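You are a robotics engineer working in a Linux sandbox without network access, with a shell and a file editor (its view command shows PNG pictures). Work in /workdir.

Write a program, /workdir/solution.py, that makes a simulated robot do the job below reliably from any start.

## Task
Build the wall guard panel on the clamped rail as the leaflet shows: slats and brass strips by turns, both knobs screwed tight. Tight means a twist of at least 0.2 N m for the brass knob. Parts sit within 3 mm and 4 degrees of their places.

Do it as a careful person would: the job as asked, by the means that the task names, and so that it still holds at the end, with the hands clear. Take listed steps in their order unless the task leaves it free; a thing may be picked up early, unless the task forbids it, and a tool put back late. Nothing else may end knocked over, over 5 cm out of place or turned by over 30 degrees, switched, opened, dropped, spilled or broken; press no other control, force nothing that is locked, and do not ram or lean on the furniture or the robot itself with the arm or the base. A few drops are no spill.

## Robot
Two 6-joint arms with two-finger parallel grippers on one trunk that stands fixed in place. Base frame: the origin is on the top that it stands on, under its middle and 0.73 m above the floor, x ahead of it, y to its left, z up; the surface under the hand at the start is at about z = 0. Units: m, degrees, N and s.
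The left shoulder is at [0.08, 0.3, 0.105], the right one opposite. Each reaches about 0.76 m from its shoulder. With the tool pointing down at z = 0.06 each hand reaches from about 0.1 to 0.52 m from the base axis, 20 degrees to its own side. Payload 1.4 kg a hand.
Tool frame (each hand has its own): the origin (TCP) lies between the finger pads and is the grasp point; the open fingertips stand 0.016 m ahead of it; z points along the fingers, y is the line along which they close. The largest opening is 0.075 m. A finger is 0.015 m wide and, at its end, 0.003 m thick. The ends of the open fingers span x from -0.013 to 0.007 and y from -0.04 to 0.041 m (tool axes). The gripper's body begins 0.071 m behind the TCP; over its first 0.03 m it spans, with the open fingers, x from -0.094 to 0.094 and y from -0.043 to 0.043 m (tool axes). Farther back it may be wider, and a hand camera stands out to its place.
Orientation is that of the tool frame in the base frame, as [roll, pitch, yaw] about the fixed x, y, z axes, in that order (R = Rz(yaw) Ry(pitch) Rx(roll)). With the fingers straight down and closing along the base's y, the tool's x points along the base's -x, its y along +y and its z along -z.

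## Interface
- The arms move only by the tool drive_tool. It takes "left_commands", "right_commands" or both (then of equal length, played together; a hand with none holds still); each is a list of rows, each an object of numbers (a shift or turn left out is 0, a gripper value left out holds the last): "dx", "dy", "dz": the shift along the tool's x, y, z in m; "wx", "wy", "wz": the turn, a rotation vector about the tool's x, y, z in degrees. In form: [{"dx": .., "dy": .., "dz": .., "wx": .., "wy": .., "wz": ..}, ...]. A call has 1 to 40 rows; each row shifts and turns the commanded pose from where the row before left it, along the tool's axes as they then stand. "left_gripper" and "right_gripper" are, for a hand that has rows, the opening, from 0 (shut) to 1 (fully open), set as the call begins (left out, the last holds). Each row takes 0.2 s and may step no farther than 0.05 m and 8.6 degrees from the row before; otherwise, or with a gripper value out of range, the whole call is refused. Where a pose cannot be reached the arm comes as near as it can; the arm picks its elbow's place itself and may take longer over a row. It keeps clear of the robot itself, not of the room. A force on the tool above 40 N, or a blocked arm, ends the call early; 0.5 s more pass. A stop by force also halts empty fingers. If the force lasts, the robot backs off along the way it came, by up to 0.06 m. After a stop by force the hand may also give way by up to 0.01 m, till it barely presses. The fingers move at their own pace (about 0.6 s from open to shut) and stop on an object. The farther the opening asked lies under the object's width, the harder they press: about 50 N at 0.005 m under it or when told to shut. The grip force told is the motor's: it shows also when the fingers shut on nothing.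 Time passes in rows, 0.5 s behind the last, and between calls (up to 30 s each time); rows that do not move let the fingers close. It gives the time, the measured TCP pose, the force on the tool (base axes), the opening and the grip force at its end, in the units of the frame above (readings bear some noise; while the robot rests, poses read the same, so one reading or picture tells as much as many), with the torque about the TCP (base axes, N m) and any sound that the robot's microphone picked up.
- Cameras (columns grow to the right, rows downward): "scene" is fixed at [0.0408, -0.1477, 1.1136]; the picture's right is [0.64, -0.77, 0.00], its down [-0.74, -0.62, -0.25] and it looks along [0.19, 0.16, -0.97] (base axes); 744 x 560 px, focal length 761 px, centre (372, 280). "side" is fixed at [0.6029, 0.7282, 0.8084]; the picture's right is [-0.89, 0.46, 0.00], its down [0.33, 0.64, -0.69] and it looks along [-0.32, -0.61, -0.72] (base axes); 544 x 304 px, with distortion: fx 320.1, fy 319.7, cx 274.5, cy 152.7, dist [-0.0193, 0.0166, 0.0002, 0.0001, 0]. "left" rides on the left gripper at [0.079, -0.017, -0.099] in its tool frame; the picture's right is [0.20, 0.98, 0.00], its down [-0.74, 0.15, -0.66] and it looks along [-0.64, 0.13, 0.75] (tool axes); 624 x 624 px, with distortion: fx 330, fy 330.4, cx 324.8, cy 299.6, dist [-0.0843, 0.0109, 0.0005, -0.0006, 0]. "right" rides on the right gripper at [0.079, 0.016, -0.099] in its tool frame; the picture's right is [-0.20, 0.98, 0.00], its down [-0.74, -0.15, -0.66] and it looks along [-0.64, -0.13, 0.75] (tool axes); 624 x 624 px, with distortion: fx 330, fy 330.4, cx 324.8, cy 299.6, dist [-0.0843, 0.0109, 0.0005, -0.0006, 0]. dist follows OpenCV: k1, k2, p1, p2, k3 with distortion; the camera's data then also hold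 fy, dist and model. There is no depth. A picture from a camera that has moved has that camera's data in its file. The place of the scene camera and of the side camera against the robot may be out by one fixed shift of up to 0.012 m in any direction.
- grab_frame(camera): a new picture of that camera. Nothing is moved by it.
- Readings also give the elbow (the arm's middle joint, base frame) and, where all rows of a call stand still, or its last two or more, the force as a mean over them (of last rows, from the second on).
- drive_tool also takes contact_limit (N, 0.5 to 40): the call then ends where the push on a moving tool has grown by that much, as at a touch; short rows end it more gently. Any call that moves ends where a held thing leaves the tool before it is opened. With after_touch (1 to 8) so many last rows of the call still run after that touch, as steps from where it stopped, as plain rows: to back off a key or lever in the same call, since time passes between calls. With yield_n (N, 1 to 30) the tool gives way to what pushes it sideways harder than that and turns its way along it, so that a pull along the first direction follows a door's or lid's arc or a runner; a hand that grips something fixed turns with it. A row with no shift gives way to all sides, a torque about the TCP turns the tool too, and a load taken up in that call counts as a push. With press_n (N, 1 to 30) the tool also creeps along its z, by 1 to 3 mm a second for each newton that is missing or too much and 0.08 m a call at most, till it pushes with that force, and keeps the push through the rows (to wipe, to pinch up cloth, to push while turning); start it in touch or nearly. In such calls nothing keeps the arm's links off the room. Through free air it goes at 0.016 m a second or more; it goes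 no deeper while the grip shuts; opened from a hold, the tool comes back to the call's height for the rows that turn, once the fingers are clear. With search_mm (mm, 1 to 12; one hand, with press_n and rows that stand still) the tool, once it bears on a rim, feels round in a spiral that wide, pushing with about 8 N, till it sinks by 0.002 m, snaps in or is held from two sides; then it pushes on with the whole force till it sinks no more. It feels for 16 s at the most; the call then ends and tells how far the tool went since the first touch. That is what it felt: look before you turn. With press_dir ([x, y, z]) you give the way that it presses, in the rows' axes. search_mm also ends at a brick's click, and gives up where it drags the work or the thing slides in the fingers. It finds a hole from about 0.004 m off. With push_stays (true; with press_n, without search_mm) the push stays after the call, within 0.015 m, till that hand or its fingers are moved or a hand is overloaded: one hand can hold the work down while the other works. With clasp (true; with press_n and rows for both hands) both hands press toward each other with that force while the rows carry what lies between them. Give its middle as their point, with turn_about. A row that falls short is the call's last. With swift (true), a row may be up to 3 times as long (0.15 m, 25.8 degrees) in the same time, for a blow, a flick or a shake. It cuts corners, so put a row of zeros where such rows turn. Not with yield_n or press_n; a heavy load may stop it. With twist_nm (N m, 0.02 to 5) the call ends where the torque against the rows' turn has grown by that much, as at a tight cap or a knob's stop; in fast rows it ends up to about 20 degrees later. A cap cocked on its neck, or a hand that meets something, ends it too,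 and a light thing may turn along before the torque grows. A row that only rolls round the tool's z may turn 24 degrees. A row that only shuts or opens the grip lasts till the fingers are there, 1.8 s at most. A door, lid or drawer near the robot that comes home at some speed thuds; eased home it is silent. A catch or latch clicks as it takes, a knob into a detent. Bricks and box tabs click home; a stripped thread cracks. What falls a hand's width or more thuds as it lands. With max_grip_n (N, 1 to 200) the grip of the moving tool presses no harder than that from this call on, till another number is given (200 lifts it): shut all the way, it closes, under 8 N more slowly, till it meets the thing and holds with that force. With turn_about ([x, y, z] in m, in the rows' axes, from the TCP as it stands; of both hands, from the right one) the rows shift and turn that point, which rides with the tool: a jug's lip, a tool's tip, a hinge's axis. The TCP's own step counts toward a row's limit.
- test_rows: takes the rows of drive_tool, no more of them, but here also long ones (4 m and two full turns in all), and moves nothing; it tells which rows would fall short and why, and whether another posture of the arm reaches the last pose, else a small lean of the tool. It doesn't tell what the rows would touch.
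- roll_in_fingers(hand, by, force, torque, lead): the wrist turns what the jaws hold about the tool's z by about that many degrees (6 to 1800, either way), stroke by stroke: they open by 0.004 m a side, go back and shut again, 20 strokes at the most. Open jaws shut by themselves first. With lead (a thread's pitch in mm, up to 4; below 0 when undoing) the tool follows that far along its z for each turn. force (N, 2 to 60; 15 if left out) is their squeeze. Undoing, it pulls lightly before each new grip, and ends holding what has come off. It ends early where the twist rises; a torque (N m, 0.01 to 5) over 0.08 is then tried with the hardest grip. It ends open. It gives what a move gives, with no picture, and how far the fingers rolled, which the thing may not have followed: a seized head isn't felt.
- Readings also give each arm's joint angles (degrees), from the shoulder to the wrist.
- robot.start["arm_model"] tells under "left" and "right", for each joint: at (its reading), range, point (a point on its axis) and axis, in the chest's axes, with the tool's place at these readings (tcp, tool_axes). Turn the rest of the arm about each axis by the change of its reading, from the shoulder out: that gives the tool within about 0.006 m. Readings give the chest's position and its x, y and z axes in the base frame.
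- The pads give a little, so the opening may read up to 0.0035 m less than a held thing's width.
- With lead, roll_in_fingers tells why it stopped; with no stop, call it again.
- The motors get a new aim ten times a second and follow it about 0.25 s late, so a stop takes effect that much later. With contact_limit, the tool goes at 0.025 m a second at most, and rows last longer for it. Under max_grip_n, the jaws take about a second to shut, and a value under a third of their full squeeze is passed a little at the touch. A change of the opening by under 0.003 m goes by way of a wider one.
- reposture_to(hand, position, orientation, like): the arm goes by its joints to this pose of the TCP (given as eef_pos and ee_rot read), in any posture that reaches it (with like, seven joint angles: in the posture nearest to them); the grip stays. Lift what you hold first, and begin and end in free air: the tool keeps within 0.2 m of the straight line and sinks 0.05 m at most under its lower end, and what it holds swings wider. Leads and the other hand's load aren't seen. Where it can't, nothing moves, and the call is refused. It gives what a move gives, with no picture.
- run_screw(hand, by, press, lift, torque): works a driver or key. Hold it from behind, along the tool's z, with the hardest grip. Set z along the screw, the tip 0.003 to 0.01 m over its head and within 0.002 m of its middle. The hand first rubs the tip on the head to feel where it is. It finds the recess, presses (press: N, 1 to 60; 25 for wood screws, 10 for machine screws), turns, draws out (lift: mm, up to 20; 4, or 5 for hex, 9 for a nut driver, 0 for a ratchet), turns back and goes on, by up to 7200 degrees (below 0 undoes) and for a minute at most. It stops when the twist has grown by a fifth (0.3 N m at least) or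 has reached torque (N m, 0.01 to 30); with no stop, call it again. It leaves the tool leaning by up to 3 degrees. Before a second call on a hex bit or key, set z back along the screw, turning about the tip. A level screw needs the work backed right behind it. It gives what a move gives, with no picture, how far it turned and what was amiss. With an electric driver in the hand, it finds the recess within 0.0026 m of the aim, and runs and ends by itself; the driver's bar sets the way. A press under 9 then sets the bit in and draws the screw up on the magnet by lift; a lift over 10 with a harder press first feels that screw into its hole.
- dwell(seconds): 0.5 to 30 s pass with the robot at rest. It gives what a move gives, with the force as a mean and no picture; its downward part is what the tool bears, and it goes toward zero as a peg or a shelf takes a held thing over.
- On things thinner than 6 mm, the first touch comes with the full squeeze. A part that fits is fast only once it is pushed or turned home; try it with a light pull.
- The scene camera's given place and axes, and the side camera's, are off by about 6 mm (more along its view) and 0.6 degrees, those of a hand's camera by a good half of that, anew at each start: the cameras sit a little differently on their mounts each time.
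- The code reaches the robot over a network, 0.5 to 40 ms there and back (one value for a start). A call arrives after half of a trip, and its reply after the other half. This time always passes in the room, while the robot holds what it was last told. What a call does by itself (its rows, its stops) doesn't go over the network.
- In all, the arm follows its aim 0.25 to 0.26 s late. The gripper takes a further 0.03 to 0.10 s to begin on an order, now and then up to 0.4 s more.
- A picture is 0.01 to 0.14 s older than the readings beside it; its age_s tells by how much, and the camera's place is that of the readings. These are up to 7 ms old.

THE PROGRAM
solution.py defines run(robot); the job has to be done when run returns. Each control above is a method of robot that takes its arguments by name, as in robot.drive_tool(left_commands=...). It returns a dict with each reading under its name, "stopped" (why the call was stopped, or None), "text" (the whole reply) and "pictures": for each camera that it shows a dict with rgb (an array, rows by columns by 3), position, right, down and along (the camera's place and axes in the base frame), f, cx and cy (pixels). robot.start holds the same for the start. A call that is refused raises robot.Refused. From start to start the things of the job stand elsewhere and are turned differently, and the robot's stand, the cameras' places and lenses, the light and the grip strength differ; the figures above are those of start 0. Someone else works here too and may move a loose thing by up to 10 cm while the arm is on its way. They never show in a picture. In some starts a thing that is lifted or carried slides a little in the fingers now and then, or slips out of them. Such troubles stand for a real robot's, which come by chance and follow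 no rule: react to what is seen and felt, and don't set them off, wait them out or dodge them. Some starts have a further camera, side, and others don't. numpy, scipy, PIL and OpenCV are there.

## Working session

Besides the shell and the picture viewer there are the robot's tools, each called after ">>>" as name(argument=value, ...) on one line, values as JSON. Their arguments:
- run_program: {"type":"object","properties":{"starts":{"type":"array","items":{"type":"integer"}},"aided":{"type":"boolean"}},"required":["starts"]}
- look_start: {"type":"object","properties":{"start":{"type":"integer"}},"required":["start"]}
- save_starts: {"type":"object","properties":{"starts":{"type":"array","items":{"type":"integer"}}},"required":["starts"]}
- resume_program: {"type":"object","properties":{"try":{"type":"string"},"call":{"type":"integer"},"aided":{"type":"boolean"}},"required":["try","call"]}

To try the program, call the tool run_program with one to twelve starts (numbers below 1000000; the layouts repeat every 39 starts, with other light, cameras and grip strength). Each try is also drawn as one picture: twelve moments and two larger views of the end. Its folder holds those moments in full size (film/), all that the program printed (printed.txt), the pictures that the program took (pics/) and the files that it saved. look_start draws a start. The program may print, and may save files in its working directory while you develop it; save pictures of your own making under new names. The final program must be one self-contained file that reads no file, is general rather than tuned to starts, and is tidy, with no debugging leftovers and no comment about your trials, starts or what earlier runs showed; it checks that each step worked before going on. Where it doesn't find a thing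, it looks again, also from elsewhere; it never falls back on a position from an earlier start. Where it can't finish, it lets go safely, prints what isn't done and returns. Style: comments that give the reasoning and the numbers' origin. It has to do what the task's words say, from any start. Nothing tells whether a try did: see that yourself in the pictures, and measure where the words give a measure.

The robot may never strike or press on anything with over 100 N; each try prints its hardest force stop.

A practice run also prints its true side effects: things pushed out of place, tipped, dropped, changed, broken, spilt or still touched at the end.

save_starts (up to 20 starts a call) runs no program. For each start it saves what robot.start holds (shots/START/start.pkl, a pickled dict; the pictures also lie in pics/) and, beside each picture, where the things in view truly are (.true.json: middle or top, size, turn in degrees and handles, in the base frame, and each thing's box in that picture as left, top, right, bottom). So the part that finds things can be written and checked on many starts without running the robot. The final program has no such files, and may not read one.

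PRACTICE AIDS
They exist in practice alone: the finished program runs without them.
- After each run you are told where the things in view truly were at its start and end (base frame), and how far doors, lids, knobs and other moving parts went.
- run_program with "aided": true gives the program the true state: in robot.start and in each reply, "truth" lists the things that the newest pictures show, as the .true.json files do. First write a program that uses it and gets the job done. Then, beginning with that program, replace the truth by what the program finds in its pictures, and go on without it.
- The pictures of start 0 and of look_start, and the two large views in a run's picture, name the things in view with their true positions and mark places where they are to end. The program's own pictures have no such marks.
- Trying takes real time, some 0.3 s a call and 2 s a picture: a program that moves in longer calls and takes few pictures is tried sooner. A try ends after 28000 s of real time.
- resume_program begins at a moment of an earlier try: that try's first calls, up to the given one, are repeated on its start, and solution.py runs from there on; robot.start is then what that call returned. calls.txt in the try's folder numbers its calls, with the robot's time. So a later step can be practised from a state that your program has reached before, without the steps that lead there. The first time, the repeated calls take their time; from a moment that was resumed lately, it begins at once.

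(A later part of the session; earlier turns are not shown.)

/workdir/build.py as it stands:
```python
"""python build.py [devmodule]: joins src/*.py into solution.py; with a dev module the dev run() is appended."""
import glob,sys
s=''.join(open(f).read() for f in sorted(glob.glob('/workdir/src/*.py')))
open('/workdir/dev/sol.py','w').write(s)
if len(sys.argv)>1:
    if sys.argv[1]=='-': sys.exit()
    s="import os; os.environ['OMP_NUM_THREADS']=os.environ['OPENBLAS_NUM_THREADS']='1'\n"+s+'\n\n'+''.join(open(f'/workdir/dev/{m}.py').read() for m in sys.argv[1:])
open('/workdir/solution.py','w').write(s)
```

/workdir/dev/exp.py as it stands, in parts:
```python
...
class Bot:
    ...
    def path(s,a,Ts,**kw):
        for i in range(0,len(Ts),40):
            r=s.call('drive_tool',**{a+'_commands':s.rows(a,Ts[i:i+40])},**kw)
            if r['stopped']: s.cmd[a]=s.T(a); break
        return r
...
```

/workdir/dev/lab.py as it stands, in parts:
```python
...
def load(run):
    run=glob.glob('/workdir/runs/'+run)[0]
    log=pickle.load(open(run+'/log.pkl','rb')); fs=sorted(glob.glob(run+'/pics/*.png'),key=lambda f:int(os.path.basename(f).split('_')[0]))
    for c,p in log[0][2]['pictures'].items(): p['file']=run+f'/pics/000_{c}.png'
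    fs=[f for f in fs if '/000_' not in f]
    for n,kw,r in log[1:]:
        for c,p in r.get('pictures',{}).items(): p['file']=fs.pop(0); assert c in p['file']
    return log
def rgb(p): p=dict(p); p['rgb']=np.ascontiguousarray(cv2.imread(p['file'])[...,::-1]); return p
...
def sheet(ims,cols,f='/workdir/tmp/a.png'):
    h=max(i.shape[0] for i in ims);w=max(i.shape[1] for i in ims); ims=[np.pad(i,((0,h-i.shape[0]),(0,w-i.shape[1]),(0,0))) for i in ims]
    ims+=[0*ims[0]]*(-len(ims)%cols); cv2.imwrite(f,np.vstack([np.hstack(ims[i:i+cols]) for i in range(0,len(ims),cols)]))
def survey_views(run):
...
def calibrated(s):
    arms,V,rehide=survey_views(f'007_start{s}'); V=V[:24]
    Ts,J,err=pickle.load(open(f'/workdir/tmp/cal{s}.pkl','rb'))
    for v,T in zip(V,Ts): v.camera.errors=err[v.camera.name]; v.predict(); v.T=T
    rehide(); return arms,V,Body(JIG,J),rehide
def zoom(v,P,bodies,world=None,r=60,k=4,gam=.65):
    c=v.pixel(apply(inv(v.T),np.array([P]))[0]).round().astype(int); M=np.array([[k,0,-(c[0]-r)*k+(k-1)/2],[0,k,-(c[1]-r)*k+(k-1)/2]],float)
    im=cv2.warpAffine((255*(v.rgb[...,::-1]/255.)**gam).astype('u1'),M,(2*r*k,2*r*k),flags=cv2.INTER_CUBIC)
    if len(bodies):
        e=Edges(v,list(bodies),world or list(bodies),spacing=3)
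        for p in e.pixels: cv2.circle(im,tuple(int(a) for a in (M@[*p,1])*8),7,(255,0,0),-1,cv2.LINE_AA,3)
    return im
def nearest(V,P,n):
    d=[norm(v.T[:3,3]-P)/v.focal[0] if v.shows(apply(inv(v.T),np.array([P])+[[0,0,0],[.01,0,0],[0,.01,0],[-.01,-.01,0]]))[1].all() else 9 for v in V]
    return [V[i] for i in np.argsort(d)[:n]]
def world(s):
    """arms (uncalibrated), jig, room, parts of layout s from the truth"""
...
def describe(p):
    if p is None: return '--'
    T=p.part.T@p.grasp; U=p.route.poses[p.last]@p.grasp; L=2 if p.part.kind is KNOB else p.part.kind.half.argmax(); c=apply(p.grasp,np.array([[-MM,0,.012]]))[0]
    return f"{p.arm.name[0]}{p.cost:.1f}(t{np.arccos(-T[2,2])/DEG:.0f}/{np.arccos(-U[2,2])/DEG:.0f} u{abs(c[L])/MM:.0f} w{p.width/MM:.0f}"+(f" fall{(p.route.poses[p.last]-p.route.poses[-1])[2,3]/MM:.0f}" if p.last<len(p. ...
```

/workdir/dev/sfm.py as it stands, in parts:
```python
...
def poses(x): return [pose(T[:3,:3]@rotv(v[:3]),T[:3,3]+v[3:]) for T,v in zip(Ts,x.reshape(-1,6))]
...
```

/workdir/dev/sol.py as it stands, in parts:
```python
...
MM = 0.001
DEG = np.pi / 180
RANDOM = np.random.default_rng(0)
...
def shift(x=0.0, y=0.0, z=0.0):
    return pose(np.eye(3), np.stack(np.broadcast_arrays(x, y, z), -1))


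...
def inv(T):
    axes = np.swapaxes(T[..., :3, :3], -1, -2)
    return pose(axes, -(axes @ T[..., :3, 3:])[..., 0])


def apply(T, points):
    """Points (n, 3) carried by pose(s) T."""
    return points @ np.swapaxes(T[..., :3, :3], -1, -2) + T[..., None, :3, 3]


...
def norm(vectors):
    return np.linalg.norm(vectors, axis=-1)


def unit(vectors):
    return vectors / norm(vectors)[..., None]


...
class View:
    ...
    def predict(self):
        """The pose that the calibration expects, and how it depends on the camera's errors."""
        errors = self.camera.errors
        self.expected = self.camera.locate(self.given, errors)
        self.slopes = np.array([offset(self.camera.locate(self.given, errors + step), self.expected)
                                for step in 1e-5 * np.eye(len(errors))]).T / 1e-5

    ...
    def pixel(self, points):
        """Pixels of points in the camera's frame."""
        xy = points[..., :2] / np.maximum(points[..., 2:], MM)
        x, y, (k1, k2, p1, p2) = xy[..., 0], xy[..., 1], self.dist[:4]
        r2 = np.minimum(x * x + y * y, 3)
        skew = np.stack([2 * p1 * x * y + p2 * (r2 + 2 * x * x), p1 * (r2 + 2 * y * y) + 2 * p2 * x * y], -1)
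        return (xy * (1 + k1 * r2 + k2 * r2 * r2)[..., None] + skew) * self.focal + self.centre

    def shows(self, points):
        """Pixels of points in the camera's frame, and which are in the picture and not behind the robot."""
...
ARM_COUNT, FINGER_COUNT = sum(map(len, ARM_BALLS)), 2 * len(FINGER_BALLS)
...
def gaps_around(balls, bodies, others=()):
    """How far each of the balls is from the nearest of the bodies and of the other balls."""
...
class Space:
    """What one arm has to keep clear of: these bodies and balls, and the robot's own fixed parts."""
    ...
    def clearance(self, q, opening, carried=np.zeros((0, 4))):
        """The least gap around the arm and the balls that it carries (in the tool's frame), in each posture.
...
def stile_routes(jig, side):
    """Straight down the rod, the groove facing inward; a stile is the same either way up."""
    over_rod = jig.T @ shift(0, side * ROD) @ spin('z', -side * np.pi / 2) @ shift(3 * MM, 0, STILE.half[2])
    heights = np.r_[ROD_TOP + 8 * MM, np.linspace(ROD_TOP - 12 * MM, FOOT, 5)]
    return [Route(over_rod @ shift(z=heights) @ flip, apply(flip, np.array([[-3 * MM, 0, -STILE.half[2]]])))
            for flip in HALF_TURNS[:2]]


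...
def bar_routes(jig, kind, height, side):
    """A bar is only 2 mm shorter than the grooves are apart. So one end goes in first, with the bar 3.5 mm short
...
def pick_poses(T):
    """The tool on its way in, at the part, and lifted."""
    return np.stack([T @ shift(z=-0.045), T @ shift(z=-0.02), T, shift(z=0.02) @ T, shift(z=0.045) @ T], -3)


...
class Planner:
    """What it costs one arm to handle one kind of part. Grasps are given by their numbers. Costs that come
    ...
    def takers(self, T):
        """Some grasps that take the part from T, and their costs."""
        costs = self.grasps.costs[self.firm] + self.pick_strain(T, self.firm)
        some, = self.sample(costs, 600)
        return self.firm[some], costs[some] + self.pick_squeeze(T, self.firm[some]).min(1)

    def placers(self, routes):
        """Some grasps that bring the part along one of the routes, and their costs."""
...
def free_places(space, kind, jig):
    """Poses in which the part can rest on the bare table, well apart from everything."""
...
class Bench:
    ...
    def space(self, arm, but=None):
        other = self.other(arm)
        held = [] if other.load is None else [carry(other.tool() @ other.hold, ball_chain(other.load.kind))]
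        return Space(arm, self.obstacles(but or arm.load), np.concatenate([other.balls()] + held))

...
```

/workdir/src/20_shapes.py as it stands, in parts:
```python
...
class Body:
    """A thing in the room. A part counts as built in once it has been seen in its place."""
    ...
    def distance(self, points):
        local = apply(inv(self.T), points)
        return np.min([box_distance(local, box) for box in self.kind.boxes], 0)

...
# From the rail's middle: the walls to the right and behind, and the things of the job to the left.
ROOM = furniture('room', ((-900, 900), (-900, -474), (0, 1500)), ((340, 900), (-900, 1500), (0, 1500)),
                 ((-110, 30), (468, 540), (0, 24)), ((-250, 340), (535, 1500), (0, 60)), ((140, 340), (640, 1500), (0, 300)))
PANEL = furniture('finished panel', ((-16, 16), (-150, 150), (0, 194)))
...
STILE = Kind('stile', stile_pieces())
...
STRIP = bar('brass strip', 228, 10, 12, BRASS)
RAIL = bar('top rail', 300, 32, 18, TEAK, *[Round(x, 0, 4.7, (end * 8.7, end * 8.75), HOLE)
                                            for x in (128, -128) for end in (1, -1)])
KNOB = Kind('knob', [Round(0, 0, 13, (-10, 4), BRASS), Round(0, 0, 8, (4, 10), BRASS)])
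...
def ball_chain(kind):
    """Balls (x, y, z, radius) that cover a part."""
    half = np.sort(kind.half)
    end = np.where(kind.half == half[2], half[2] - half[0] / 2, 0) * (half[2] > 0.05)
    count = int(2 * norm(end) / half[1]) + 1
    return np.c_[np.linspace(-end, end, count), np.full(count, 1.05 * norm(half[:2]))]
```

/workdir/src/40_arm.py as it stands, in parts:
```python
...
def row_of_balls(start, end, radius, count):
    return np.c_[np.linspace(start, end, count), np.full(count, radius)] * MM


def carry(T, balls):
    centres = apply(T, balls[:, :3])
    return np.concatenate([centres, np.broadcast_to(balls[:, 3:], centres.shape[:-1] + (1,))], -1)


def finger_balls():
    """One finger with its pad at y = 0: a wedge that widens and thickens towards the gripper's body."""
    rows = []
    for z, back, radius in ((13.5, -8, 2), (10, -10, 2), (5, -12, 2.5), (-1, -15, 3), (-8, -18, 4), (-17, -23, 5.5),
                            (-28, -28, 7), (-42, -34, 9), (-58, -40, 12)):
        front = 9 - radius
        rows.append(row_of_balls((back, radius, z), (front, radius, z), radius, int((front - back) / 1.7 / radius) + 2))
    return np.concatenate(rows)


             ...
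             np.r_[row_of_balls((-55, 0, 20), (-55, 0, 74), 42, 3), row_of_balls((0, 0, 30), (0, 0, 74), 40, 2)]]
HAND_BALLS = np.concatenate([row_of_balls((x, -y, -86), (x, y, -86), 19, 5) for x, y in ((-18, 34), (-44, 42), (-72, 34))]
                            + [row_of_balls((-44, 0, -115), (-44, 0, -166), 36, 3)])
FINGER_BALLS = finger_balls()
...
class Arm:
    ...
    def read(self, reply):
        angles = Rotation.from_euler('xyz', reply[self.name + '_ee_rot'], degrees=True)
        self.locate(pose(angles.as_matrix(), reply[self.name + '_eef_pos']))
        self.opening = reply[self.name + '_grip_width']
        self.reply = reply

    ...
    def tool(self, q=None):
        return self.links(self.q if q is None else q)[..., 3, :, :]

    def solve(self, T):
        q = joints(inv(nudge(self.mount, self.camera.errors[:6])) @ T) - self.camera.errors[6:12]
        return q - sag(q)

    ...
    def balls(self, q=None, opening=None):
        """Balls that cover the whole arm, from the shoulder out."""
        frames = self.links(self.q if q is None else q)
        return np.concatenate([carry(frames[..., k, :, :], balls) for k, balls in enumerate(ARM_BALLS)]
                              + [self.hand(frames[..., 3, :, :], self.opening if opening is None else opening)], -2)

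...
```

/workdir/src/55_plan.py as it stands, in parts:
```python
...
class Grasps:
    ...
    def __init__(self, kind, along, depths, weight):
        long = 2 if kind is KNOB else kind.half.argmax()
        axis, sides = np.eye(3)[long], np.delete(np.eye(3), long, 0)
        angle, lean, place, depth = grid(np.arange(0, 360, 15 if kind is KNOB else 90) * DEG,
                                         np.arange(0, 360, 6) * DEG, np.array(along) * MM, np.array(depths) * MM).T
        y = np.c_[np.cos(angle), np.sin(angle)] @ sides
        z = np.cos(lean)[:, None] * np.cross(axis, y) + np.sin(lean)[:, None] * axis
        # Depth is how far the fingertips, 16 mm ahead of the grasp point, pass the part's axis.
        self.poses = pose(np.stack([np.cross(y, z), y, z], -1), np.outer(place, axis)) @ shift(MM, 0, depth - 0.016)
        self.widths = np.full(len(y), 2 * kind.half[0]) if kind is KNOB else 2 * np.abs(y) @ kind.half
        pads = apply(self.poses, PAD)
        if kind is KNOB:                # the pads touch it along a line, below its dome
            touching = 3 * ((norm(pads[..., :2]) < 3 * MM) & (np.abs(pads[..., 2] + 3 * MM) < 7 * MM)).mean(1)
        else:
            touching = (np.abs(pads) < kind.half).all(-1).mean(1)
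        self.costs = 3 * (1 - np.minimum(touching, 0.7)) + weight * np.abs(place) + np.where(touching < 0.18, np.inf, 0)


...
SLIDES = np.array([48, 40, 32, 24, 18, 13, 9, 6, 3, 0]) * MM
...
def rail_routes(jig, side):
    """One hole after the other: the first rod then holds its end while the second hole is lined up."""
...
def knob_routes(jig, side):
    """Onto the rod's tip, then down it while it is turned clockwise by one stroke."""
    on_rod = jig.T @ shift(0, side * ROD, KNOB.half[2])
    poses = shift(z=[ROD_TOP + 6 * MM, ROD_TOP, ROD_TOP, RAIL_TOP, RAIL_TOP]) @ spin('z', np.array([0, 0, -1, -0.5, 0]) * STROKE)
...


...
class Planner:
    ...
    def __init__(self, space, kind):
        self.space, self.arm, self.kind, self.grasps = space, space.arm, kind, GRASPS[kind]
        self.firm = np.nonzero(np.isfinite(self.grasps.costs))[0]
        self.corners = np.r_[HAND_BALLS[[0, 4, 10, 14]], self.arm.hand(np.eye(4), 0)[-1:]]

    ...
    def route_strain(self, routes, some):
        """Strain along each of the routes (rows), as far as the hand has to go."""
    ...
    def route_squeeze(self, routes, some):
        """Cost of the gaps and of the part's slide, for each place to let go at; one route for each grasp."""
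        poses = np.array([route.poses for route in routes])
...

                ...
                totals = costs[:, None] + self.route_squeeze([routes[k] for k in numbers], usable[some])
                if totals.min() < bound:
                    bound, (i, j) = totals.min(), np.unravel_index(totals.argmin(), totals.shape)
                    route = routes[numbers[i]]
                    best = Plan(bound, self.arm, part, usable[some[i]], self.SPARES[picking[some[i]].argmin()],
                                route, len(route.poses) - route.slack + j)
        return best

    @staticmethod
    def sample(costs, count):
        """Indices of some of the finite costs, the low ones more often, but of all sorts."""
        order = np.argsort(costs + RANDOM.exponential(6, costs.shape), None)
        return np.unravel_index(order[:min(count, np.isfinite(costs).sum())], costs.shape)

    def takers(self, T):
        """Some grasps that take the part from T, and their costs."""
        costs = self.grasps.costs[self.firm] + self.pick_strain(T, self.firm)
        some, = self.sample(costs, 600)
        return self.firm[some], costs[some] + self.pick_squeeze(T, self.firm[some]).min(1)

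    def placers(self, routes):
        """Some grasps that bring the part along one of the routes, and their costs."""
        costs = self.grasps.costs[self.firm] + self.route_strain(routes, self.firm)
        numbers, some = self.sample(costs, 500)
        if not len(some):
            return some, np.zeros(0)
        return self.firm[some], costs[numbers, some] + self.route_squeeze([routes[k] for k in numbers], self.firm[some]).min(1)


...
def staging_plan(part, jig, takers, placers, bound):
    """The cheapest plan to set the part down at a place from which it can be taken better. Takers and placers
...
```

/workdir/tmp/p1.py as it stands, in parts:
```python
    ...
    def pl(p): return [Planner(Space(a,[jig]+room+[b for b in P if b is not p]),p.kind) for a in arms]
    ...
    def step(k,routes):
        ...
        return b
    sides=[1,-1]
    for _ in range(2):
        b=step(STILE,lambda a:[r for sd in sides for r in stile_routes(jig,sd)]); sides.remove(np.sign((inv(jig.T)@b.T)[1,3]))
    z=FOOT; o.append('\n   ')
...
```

```bash
cd /workdir && cat > tmp/p3.py <<'E'
import sys; sys.path.insert(0,'/workdir/dev')
from lab import *
def case(s,xy,z=None):
    arms,jig,room,P=world(s)
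    for b,sd in zip([b for b in P if b.kind is STILE],(1,-1)): b.T=stile_routes(jig,sd)[0].poses[-1]; b.built=True
    p=min(P,key=lambda b:norm((b.T[:2,3]-jig.T[:2,3])/MM-xy)); print('==',s,p.kind.name,p.T[:3,:3].ravel())
    K=[Planner(Space(a,[jig]+room+[b for b in P if b is not p]),p.kind) for a in arms]
    for k in K:
        some,c=k.takers(p.T); print(k.arm.name,'takers',len(c),np.isfinite(c).sum(),c.min(initial=99))
        if len(c) and not np.isfinite(c).any():
            q=k.arm.solve(pick_poses(p.T@k.grasps.poses[some])); g=k.space.clearance(q,.018).min(1); i=g.argmax(); B=k.arm.balls(q[i],.018)
            for b in k.space.bodies:
                G=gaps_around(B,[b]).min(0)
                if G.min()<.005: print('    best gap',g[i]/MM,b.kind.name,G.min()/MM,'ball',G.argmin(),ARM_COUNT,FINGER_COUNT)
        if z:
            some,c=k.placers(bar_routes(jig,p.kind,z,k.arm.side)); print('    placers',len(c),np.isfinite(c).sum(),np.sort(c)[:5])
    F=free_places(K[0].space,p.kind,jig); print('places',len(F))
case(27,(-20,-243),.041); case(10,(-131,-420)); case(16,(-22,-429)); case(32,(22,-417)); case(17,(-39,-162),.161)
E
python tmp/p3.py; ls runs/008_start19/film
```

```text
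== 27 brass strip [1. 0. 0. 0. 1. 0. 0. 0. 1.]
left takers 92 11 4.499193514426286
    placers 500 287 [4.66 4.66 4.72 4.8  4.8 ]
right takers 600 525 1.9498739851095397
    placers 500 288 [4.95 5.07 5.18 5.18 5.21]
places 600
== 10 brass strip [-0.98 -0.19  0.    0.19 -0.98  0.    0.    0.    1.  ]
left takers 0 0 99.0
right takers 600 0 99.0
    best gap -6.61418005508977 table -3.2892251530057703 ball 69 19 90
    best gap -6.61418005508977 room -3.614180055089771 ball 114 19 90
places 600
== 16 brass strip [ 0.99  0.1   0.   -0.1   0.99  0.    0.    0.    1.  ]
left takers 0 0 99.0
right takers 600 0 99.0
    best gap -7.172207765951045 table -1.284052524169538 ball 69 19 90
    best gap -7.172207765951045 room -4.172207765951046 ball 114 19 90
places 600
== 32 brass strip [ 1.   -0.02  0.    0.02  1.    0.    0.    0.    1.  ]
left takers 0 0 99.0
right takers 600 0 99.0
    best gap -5.371350678590882 table 1.179620480002694 ball 69 19 90
    best gap -5.371350678590882 room -2.3713506785908827 ball 114 19 90
places 600
== 17 brass strip [ 0.98  0.   -0.17 -0.17  0.   -0.98  0.    1.    0.  ]
left takers 41 0 99.0
    best gap -0.4963853988727549 clamped rail 4.946598535254738 ball 37 19 90
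    best gap -0.4963853988727549 table -0.4963853988727549 ball 69 19 90
    placers 500 319 [1.67 1.67 1.67 1.8  1.8 ]
right takers 600 11 4.873374714374608
    placers 500 331 [1.67 1.67 1.8  1.8  1.8 ]
places 600
00_0s.png
01_19s.png
02_48s.png
03_120s.png
04_144s.png
05_170s.png
06_202s.png
07_239s.png
08_277s.png
09_337s.png
10_386s.png
11_413s.png
```

View /workdir/shots/16/pics/000_scene.png

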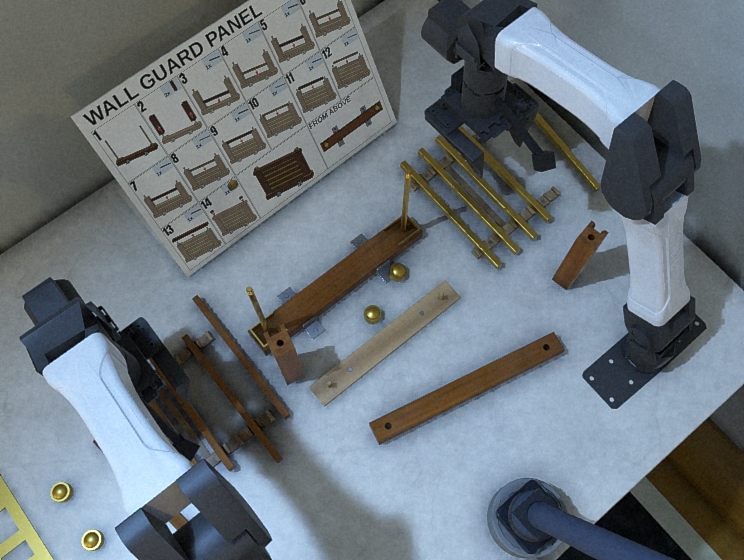

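```bash
cd /workdir && cat > tmp/w1.py <<'E'
import sys; sys.path.insert(0,'/workdir/dev')
from lab import *
ims=[]
for s in (19,36):
    arms,V,jig,re=calibrated(s); C=jig.T[:3,3]+[.368,-.47,0.05]
    for v in nearest(V,C,3):
        im=zoom(v,C,[],r=110,k=3); c=v.pixel(apply(inv(v.T),np.array([C]))[0]).round()
        for y,col in ((-.47,(0,0,255)),(-.49,(0,255,0)),(-.51,(255,0,0))):
            for z in np.arange(0,.3,.02):
                p=(v.pixel(apply(inv(v.T),np.array([jig.T[:3,3]+[.368,y,z]]))[0])-c+110)*3+1; cv2.circle(im,tuple(p.round().astype(int)),1,col,-1)
            for x in np.arange(0,.368,.02):
                p=(v.pixel(apply(inv(v.T),np.array([jig.T[:3,3]+[x,y,0]]))[0])-c+110)*3+1; cv2.circle(im,tuple(p.round().astype(int)),1,col,-1)
        ims.append(im)
sheet(ims,3)
E
python tmp/w1.py
```

```text
(no output)
```

View /workdir/tmp/a.png

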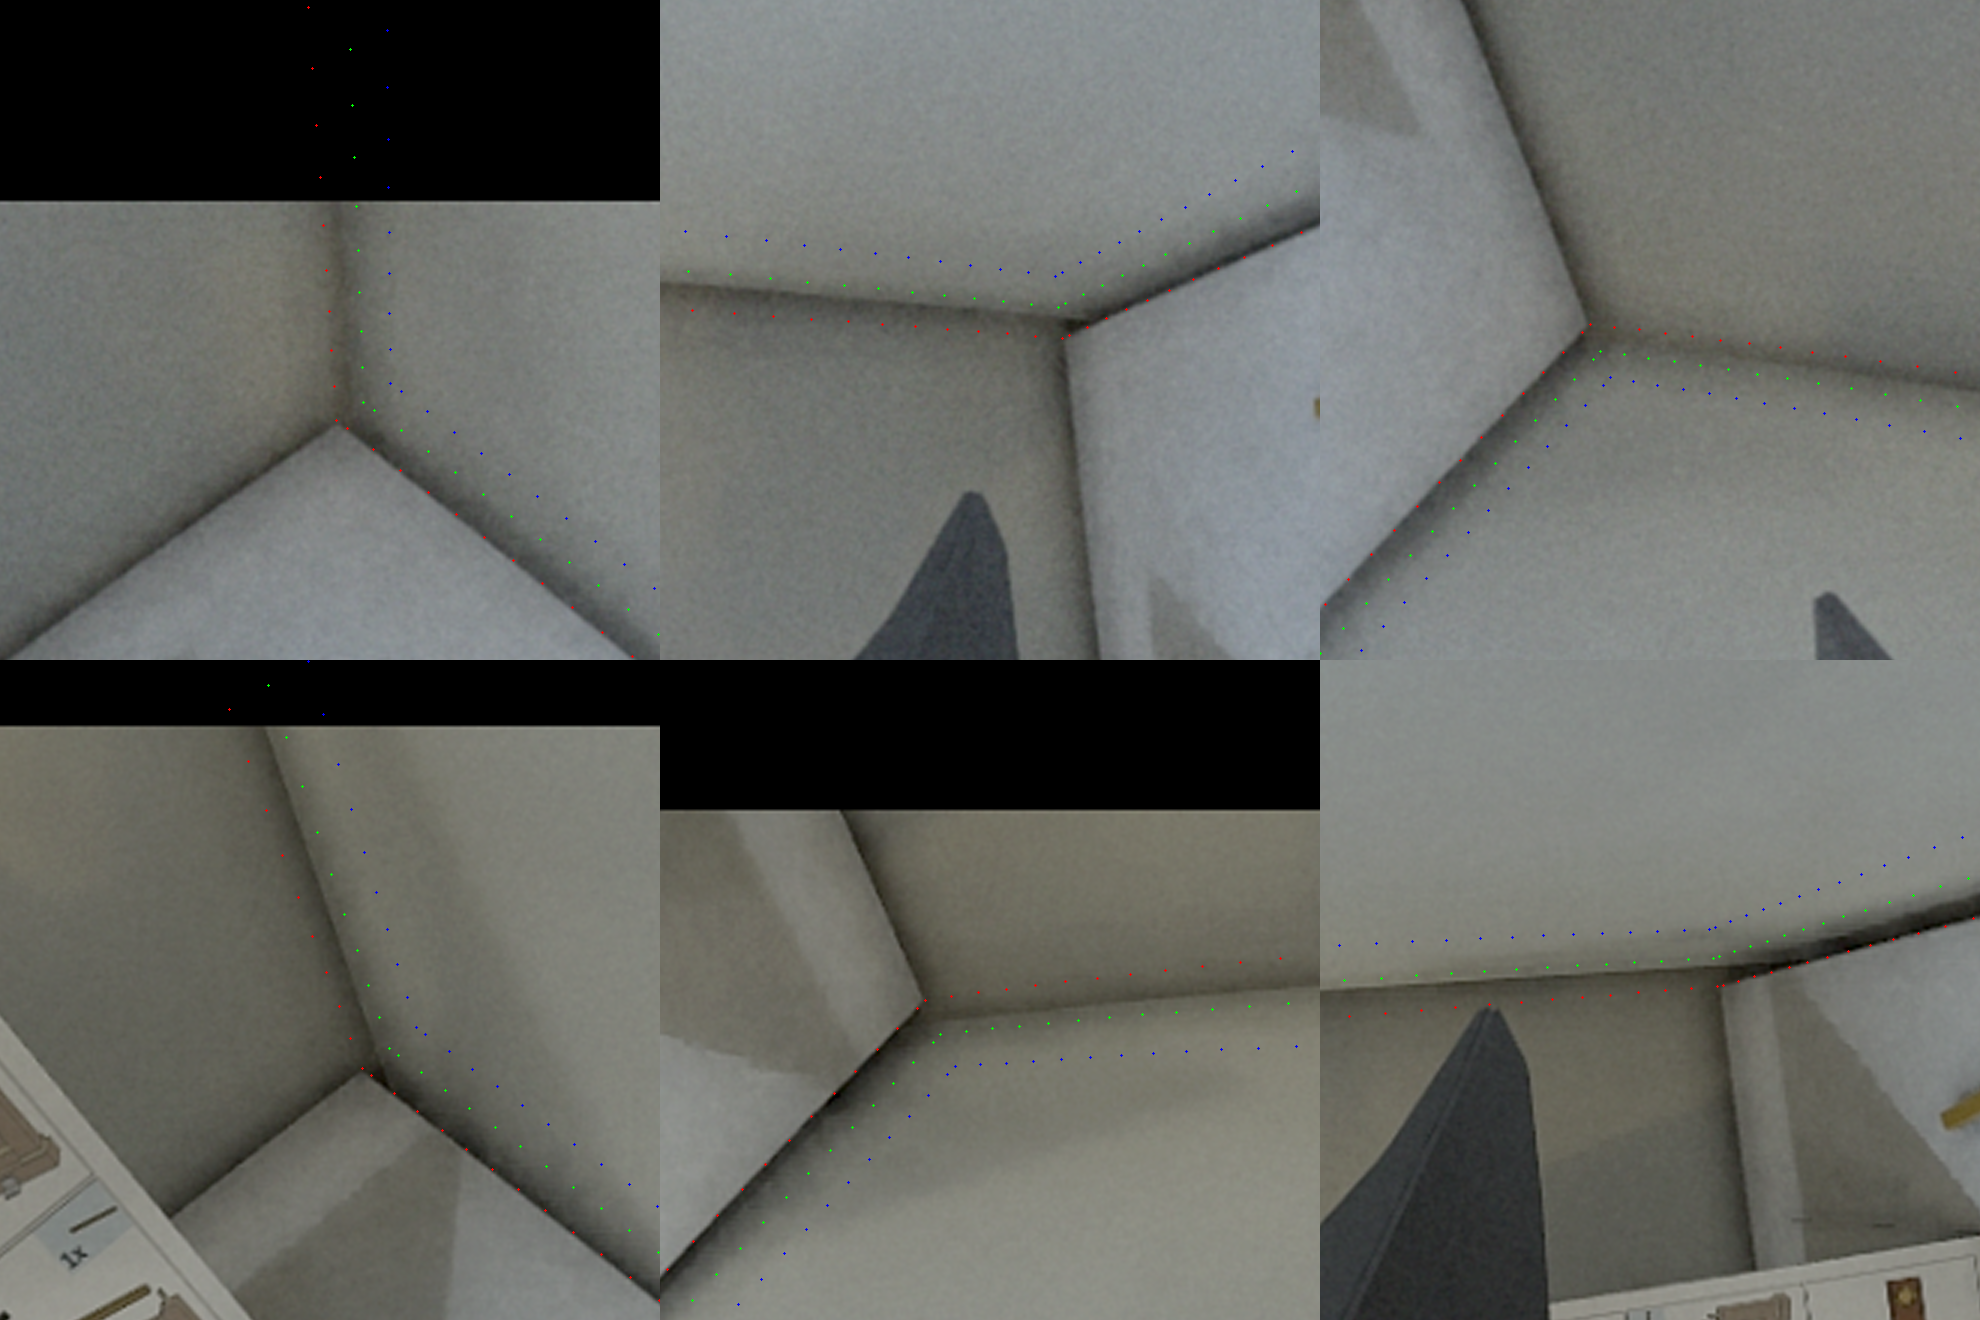

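```bash
cd /workdir && cat > tmp/w2.py <<'E'
import sys; sys.path.insert(0,'/workdir/dev')
from lab import *
arms,V,re=survey_views('008_start19'); S=pickle.load(open('/workdir/runs/008_start19/snap318.pkl','rb'))
for v in V: v.camera.errors=S['cams'][v.camera.name][0]; v.predict(); v.T=v.expected
C=[]
for v in V:
    for n,a in arms.items():
        if n==v.camera.name: continue
        q,o=v.state[n]; T=a.tool(q); c=apply(T,np.array([[-.04,0,-.08]])); p=apply(inv(v.T),c)
        if v.shows(p*[1,1,1]*.3/norm(p))[0][0].min()>80 and v.pixel(p).max()<540 and p[0,2]>0:
            d=apply(inv(T),v.T[None,:3,3])[0]-[-.04,0,-.08]; C.append((norm(d)/v.focal[0],abs(unit(d)[1]),v,a,q,o,c[0]))
C.sort(key=lambda c:c[0]*(1+2*c[1])); ims=[]; seen=[]
for _,y,v,a,q,o,c in C:
    if any(norm(v.T[:3,3]-e)<.02 and norm(c-c2)<.02 for e,c2 in seen): continue
    seen.append((v.T[:3,3],c)); r=int(.13*v.focal[0]/norm(v.T[:3,3]-c)); k=640/2/r
    cc=v.pixel(apply(inv(v.T),c[None]))[0]; M=np.array([[k,0,-(cc[0]-r)*k],[0,k,-(cc[1]-r)*k]])
    im=cv2.warpAffine((255*(v.rgb[...,::-1]/255.)**.45).astype('u1'),M,(640,640),flags=cv2.INTER_CUBIC)
    T=a.tool(q)
    for y,col in((43,(0,0,255)),(55,(0,255,0))):
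      for z in (-71,-101):
        for sy in(1,-1):
          P=np.array([[x,sy*y,z] for x in np.linspace(-94,0,12)])*MM
          for p in v.pixel(apply(inv(v.T)@T,P)): cv2.circle(im,tuple((M@[*p,1]).round().astype(int)),2,col if z==-71 else (255,col[1],col[2]),-1)
    ims.append(im)
    if len(ims)==6: break
sheet(ims,3)
E
python tmp/w2.py
```

```text
(no output)
```

View /workdir/tmp/a.png

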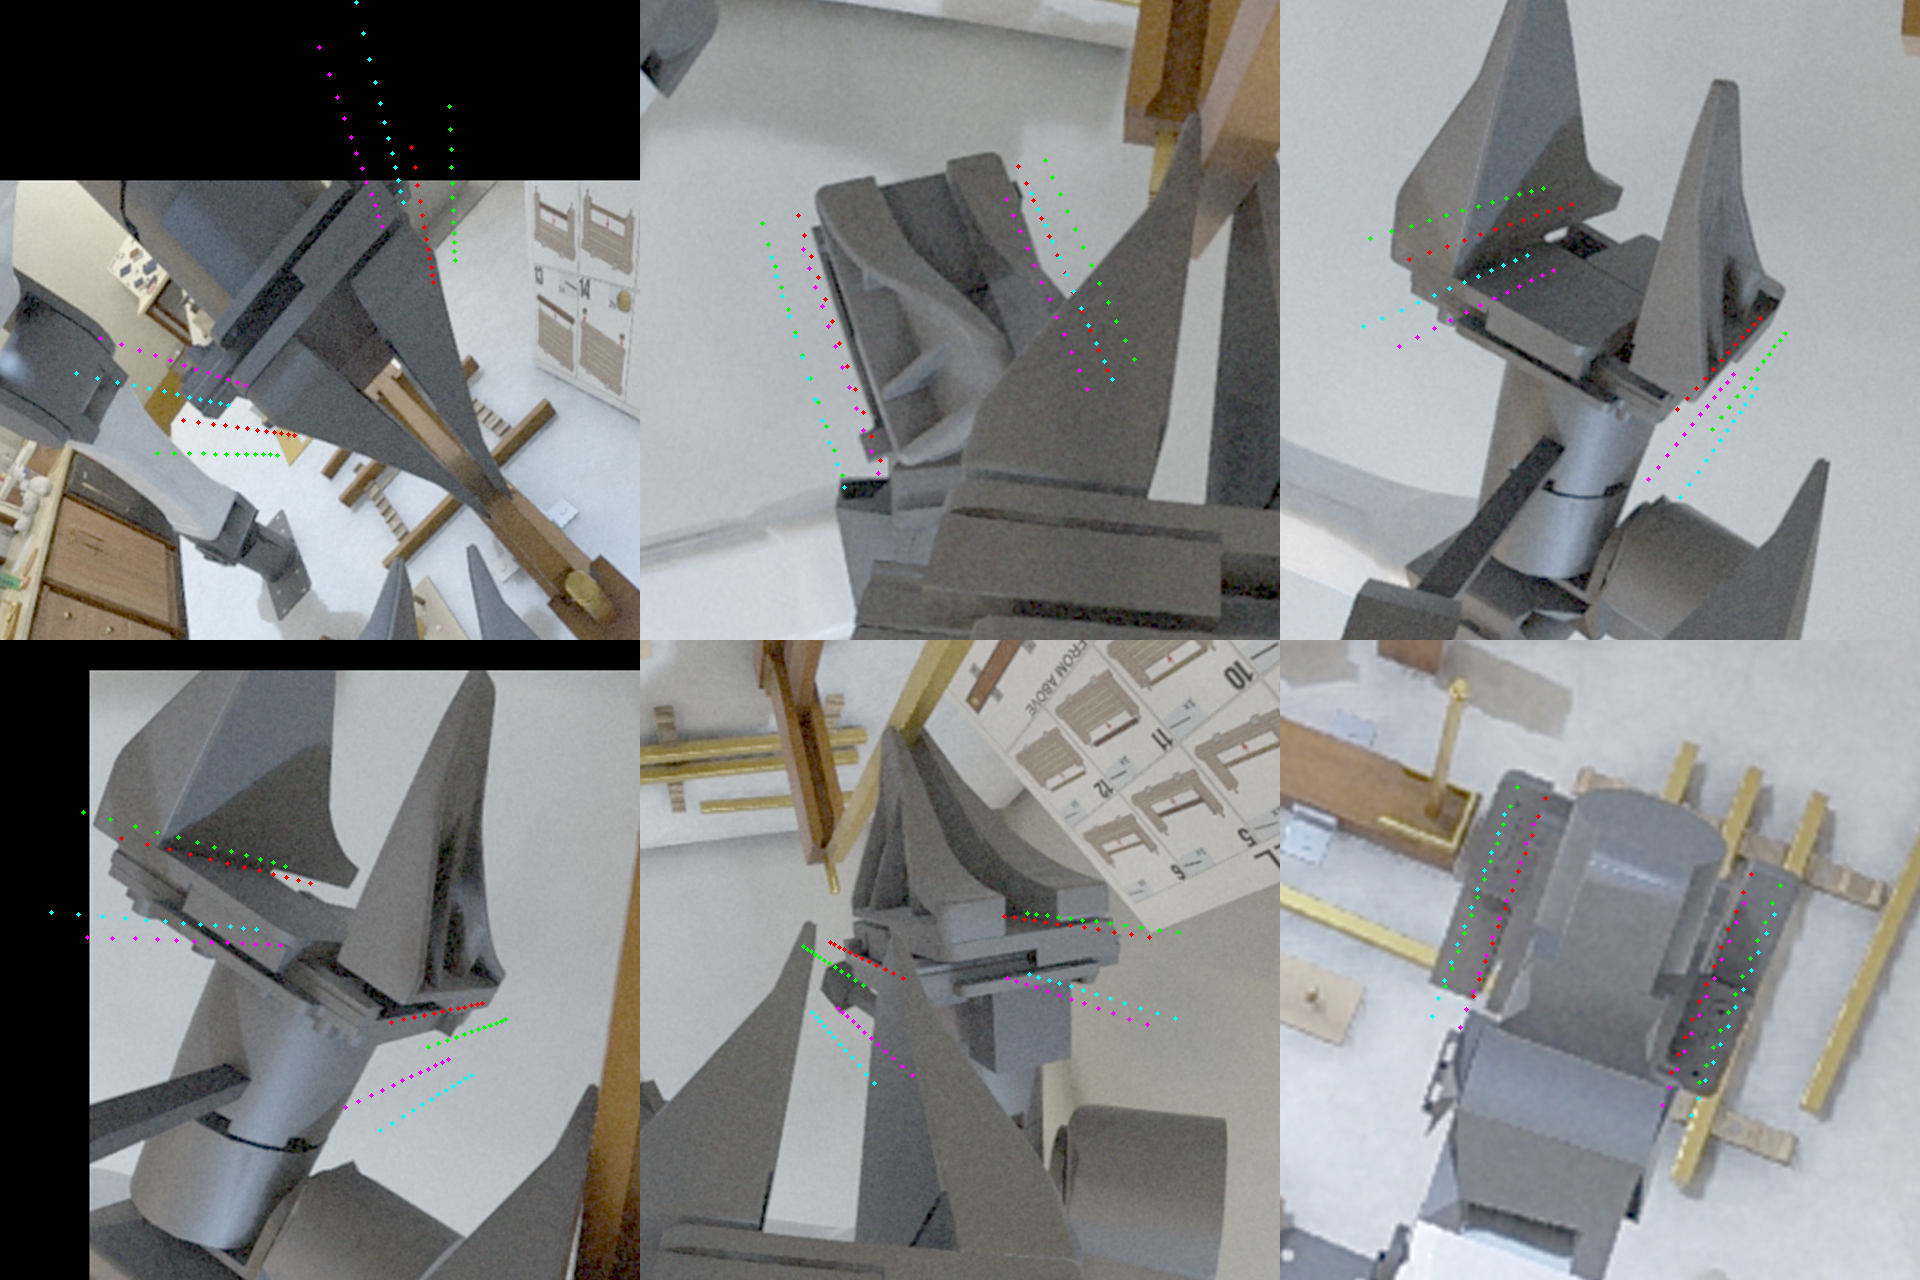

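```bash
cd /workdir && python - <<'E'
s=open('src/40_arm.py').read()
s=s.replace("(-42, -34, 9), (-58, -40, 12)):","(-42, -36, 9), (-60, -76, 13)):")
s=s.replace("""HAND_BALLS = np.concatenate([row_of_balls((x, -y, -86), (x, y, -86), 19, 5) for x, y in ((-18, 34), (-44, 42), (-72, 34))]
                            + [row_of_balls((-44, 0, -115), (-44, 0, -166), 36, 3)])""","""HAND_BALLS = np.concatenate([row_of_balls((x, -33, -81), (x, 33, -81), 12, 5) for x in (-8, -80)]
                            + [row_of_balls((-26, y, -83), (-62, y, -83), 14, 3) for y in (-31, 31)]
                            + [row_of_balls((-44, 0, -100), (-44, 0, -166), 36, 4)])""")
open('src/40_arm.py','w').write(s)
s=open('src/55_plan.py').read()
s=s.replace("HAND_BALLS[[0, 4, 10, 14]]","HAND_BALLS[[0, 4, 5, 9]]")
open('src/55_plan.py','w').write(s)
s=open('src/20_shapes.py').read()
s=s.replace("(-900, -474)","(-900, -483)").replace("((340, 900), (-900, 1500), (0, 1500))","((375, 900), (-900, 1500), (0, 1500))")
open('src/20_shapes.py','w').write(s)
E
python build.py - && cat >> tmp/p3.py <<'E'
arms,jig,room,P=world(27)
for b,sd in zip([b for b in P if b.kind is STILE],(1,-1)): b.T=stile_routes(jig,sd)[0].poses[-1]; b.built=True
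for a in arms:
    k=Planner(Space(a,[jig]+room+[b for b in P if b.built]),STRIP); R=bar_routes(jig,STRIP,.041,a.side)
    c=k.grasps.costs[k.firm]+k.route_strain(R[:1],k.firm)[0]; i=np.nonzero(np.isfinite(c))[0]; g=k.firm[i]
    sq=np.concatenate([k.route_squeeze(R[:1]*len(x),x) for x in np.array_split(g,10)]); tot=c[i]+sq.min(1); T=R[0].poses[-1]@k.grasps.poses[g]; t=np.round(np.arccos(-T[:,2,2])/DEG)
    low=(carry(shift(z=.006-T[0,2,3]*0-.047)@T,k.corners)); low=(low[...,2]-low[...,3]).min(1)
    for tt in np.unique(t):
        m=(t==tt)&np.isfinite(tot)
        if m.any(): j=np.nonzero(m)[0][tot[m].argmin()]; print(a.name,tt,m.sum(),tot[j].round(1),SLIDES[sq[j].argmin()],'cam above table',(low[j]/MM).round(1))
E
python tmp/p3.py
```

```text
== 27 brass strip [1. 0. 0. 0. 1. 0. 0. 0. 1.]
left takers 74 8 4.894859441291665
    placers 500 169 [4.21 4.21 4.39 4.41 4.43]
right takers 600 525 1.9498739851095397
    placers 500 204 [3.53 3.6  3.6  3.6  3.67]
places 600
== 10 brass strip [-0.98 -0.19  0.    0.19 -0.98  0.    0.    0.    1.  ]
left takers 0 0 99.0
right takers 600 3 4.5471277076475225
places 600
== 16 brass strip [ 0.99  0.1   0.   -0.1   0.99  0.    0.    0.    1.  ]
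left takers 0 0 99.0
right takers 600 0 99.0
    best gap 0.49725170528035556 table 0.49725170528035556 ball 71 19 94
    best gap 0.49725170528035556 room 3.957144861083707 ball 16 19 94
places 600
== 32 brass strip [ 1.   -0.02  0.    0.02  1.    0.    0.    0.    1.  ]
left takers 0 0 99.0
right takers 600 209 2.5331772030458564
places 600
== 17 brass strip [ 0.98  0.   -0.17 -0.17  0.   -0.98  0.    1.    0.  ]
left takers 41 0 99.0
    best gap -0.4963853988727549 clamped rail 4.946598535254738 ball 37 19 94
    best gap -0.4963853988727549 table -0.4963853988727549 ball 71 19 94
    placers 500 248 [1.67 1.67 1.67 1.8  1.8 ]
right takers 600 11 4.873374714374608
    placers 500 226 [1.67 1.67 1.8  1.8  1.8 ]
places 600
left 36.0 15 4.4 0.0 cam above table 34.2
left 42.0 11 4.3 0.0 cam above table 19.4
left 48.0 8 4.3 0.0 cam above table 4.3
left 54.0 4 4.3 0.0 cam above table -11.0
left 60.0 6 6.9 0.024 cam above table -26.3
left 90.0 1728 3.1 0.009000000000000001 cam above table -39.0
right 48.0 9 4.2 0.0 cam above table 5.5
right 54.0 6 4.2 0.0 cam above table -9.7
right 60.0 6 6.9 0.024 cam above table -24.9
right 90.0 2554 3.1 0.009000000000000001 cam above table -39.0
```

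```bash
cd /workdir && python - <<'E'
s=open('src/55_plan.py').read()
a=s.index('    @staticmethod\n    def sample'); b=s.index('    def takers(')
s=s[:a]+'''    def sample(self, costs, count):
        """Indices of some of the finite costs (last axis: the firm grasps), from all directions of the hand in turn."""
        finite = np.nonzero(np.isfinite(costs))
        direction = self.grasps.directions[self.firm[finite[-1]]]
        order = np.lexsort([costs[finite] + RANDOM.exponential(2, len(direction)), direction])
        rank = np.arange(len(order)) - np.searchsorted(direction[order], direction[order])
        chosen = order[np.argsort(rank, kind='stable')[:count]]
        return tuple(index[chosen] for index in finite)

'''+s[b:]
s=s.replace("        self.widths = np.full(len(y)","        self.directions = np.arange(len(y)) // (len(along) * len(depths))\n        self.widths = np.full(len(y)")
s=s.replace("self.sample(costs, 600)","self.sample(costs, 1000)").replace("self.sample(costs, 500)","self.sample(costs, 800)")
open('src/55_plan.py','w').write(s)
s=open('src/20_shapes.py').read()
s=s.replace("(-900, -483)","(-900, -486)")
open('src/20_shapes.py','w').write(s)
s=open('tmp/p1.py').read()
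s=s.replace("    sides=[1,-1]\n    for _ in range(2):\n        b=step(STILE","""    panel=Body(PANEL,jig.T)
    for p in P:
        if p.kind is STILE or panel.distance(apply(p.T,ball_chain(p.kind)[:,:3])).min()>.09: continue
        later=[Planner(Space(a,[jig,panel]+room+[b for b in P if b is not p and b.kind is KNOB]),p.kind) for a in arms]
        c=min(k.takers(p.T)[1].min(initial=99) for k in later)
        if c>5.5:
            K=pl(p); R=knob_routes(jig,1)
            q=staging_plan(p,jig,[(k,*k.takers(p.T)) for k in K],[(k,*k.placers(R if p.kind is KNOB else rail_routes(jig,k.arm.side) if p.kind is RAIL else bar_routes(jig,p.kind,.12,k.arm.side))) for k in K],25)
            o.append('{EARLY %.1f %s %s '%(c,p.kind.name,((p.T[:3,3]-jig.T[:3,3])/MM).round())+describe(q)+'}')
            if q: p.T=q.route.poses[-1]
    sides=[1,-1]\n    for _ in range(2):\n        b=step(STILE""")
open('tmp/p1.py','w').write(s)
E
python build.py - && cat > tmp/short.py <<'E'
import sys,re
t=sys.stdin.read().replace('\n    ',' ')
for l in t.split('\n'):
    it=re.findall(r'--\[.*?\]\]|--\[[a-z ]*\]|\{.*?\}|[lr]\d+\.\d\(.*?\)',l)
    print(l[:20].split(']')[0]+']',' '.join(f'{i}:{x}' for i,x in enumerate(it) if x[0] in '-{' or float(x[1:x.index('(')])>6.5),l.split()[-1:] )
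E
(timeout 570 python tmp/p1.py 8 10 16 17 21 38 3 > tmp/o1.txt 2>&1 & timeout 570 python tmp/p1.py 27 31 32 23 28 25 > tmp/o2.txt 2>&1; wait; cat tmp/o1.txt tmp/o2.txt | python tmp/short.py)
```

```text
8 [0.425, -0.015] 0:{EARLY 99.0 knob [-36.  39.  10.] --} 15:--[knob [-36.  39.  10.]] ['t28']
10 [0.375, 0.035] 1:{l1.8(t36/36 u10 w28)} ['t23']
16 [0.425, -0.015] 1:{l1.8(t60/60 u6 w28)} ['t20']
17 [0.425, -0.065] 1:{r1.8(t54/54 u7 w28)} 3:{l6.0(t0/0 u0 w10)} 6:--[slat [145. 424.   9.] [-20. 280.  15.] [-112.  336.   15.] [-20. 243.  15.]] 13:--[brass strip [ -39. -162.    5.]] ['t82']
21 [0.425, 0.035] 3:--[brass strip [  46. -413.    6.] [ -20. -243.   12.] [ -20. -280.   12.] [  -4. -361.   12.] [ -20. -206.   12.]] 5:r8.6(t36/36 u52 w10 fall40) 14:--[knob ] ['t40']
38 [0.425, -0.015] 0:{EARLY 99.0 knob [ 40. 104.  10.] --} 2:{r1.8(t30/30 u10 w36)} 16:--[knob [ 40. 104.  10.]] ['t26']
3 [0.425, -0.015] 11:{r6.8(t0/0 u0 w10)} 15:{r9.1(t12/12 u2 w26)} ['t30']
27 [0.425, 0.035] 3:--[brass strip [ -39. -181.    6.] [ -20. -243.   12.] [ -20. -280.   12.] [ -11. -335.   12.] [ -99. -405.    6.]] 5:r8.6(t36/36 u52 w10 fall40) 11:{r7.5(t0/0 u0 w10)} ['t51']
31 [0.425, 0.035] 5:r9.0(t36/36 u46 w10 fall48) 11:{r7.2(t0/0 u10 w10)} ['t46']
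32 [0.425, 0.035] 1:{r4.0(t36/36 u50 w28)} 6:r9.0(t36/36 u46 w10 fall48) 15:{l8.3(t18/18 u1 w26)} ['t44']
23 [0.375, 0.035] 0:{EARLY 99.0 brass strip [  41. -178.    6.] r11.3(t0/0 u10 w10)} 12:r7.5(t36/36 u58 w10) 15:{l6.4(t6/6 u1 w26)} ['t32']
28 [0.425, -0.115] 1:{l2.5(t72/72 u29 w28)} 15:{r7.3(t24/24 u1 w26)} ['t19']
25 [0.425, 0.035] 0:{r1.8(t18/18 u11 w36)} 6:l7.0(t36/36 u58 w10) ['t20']
]  []
```

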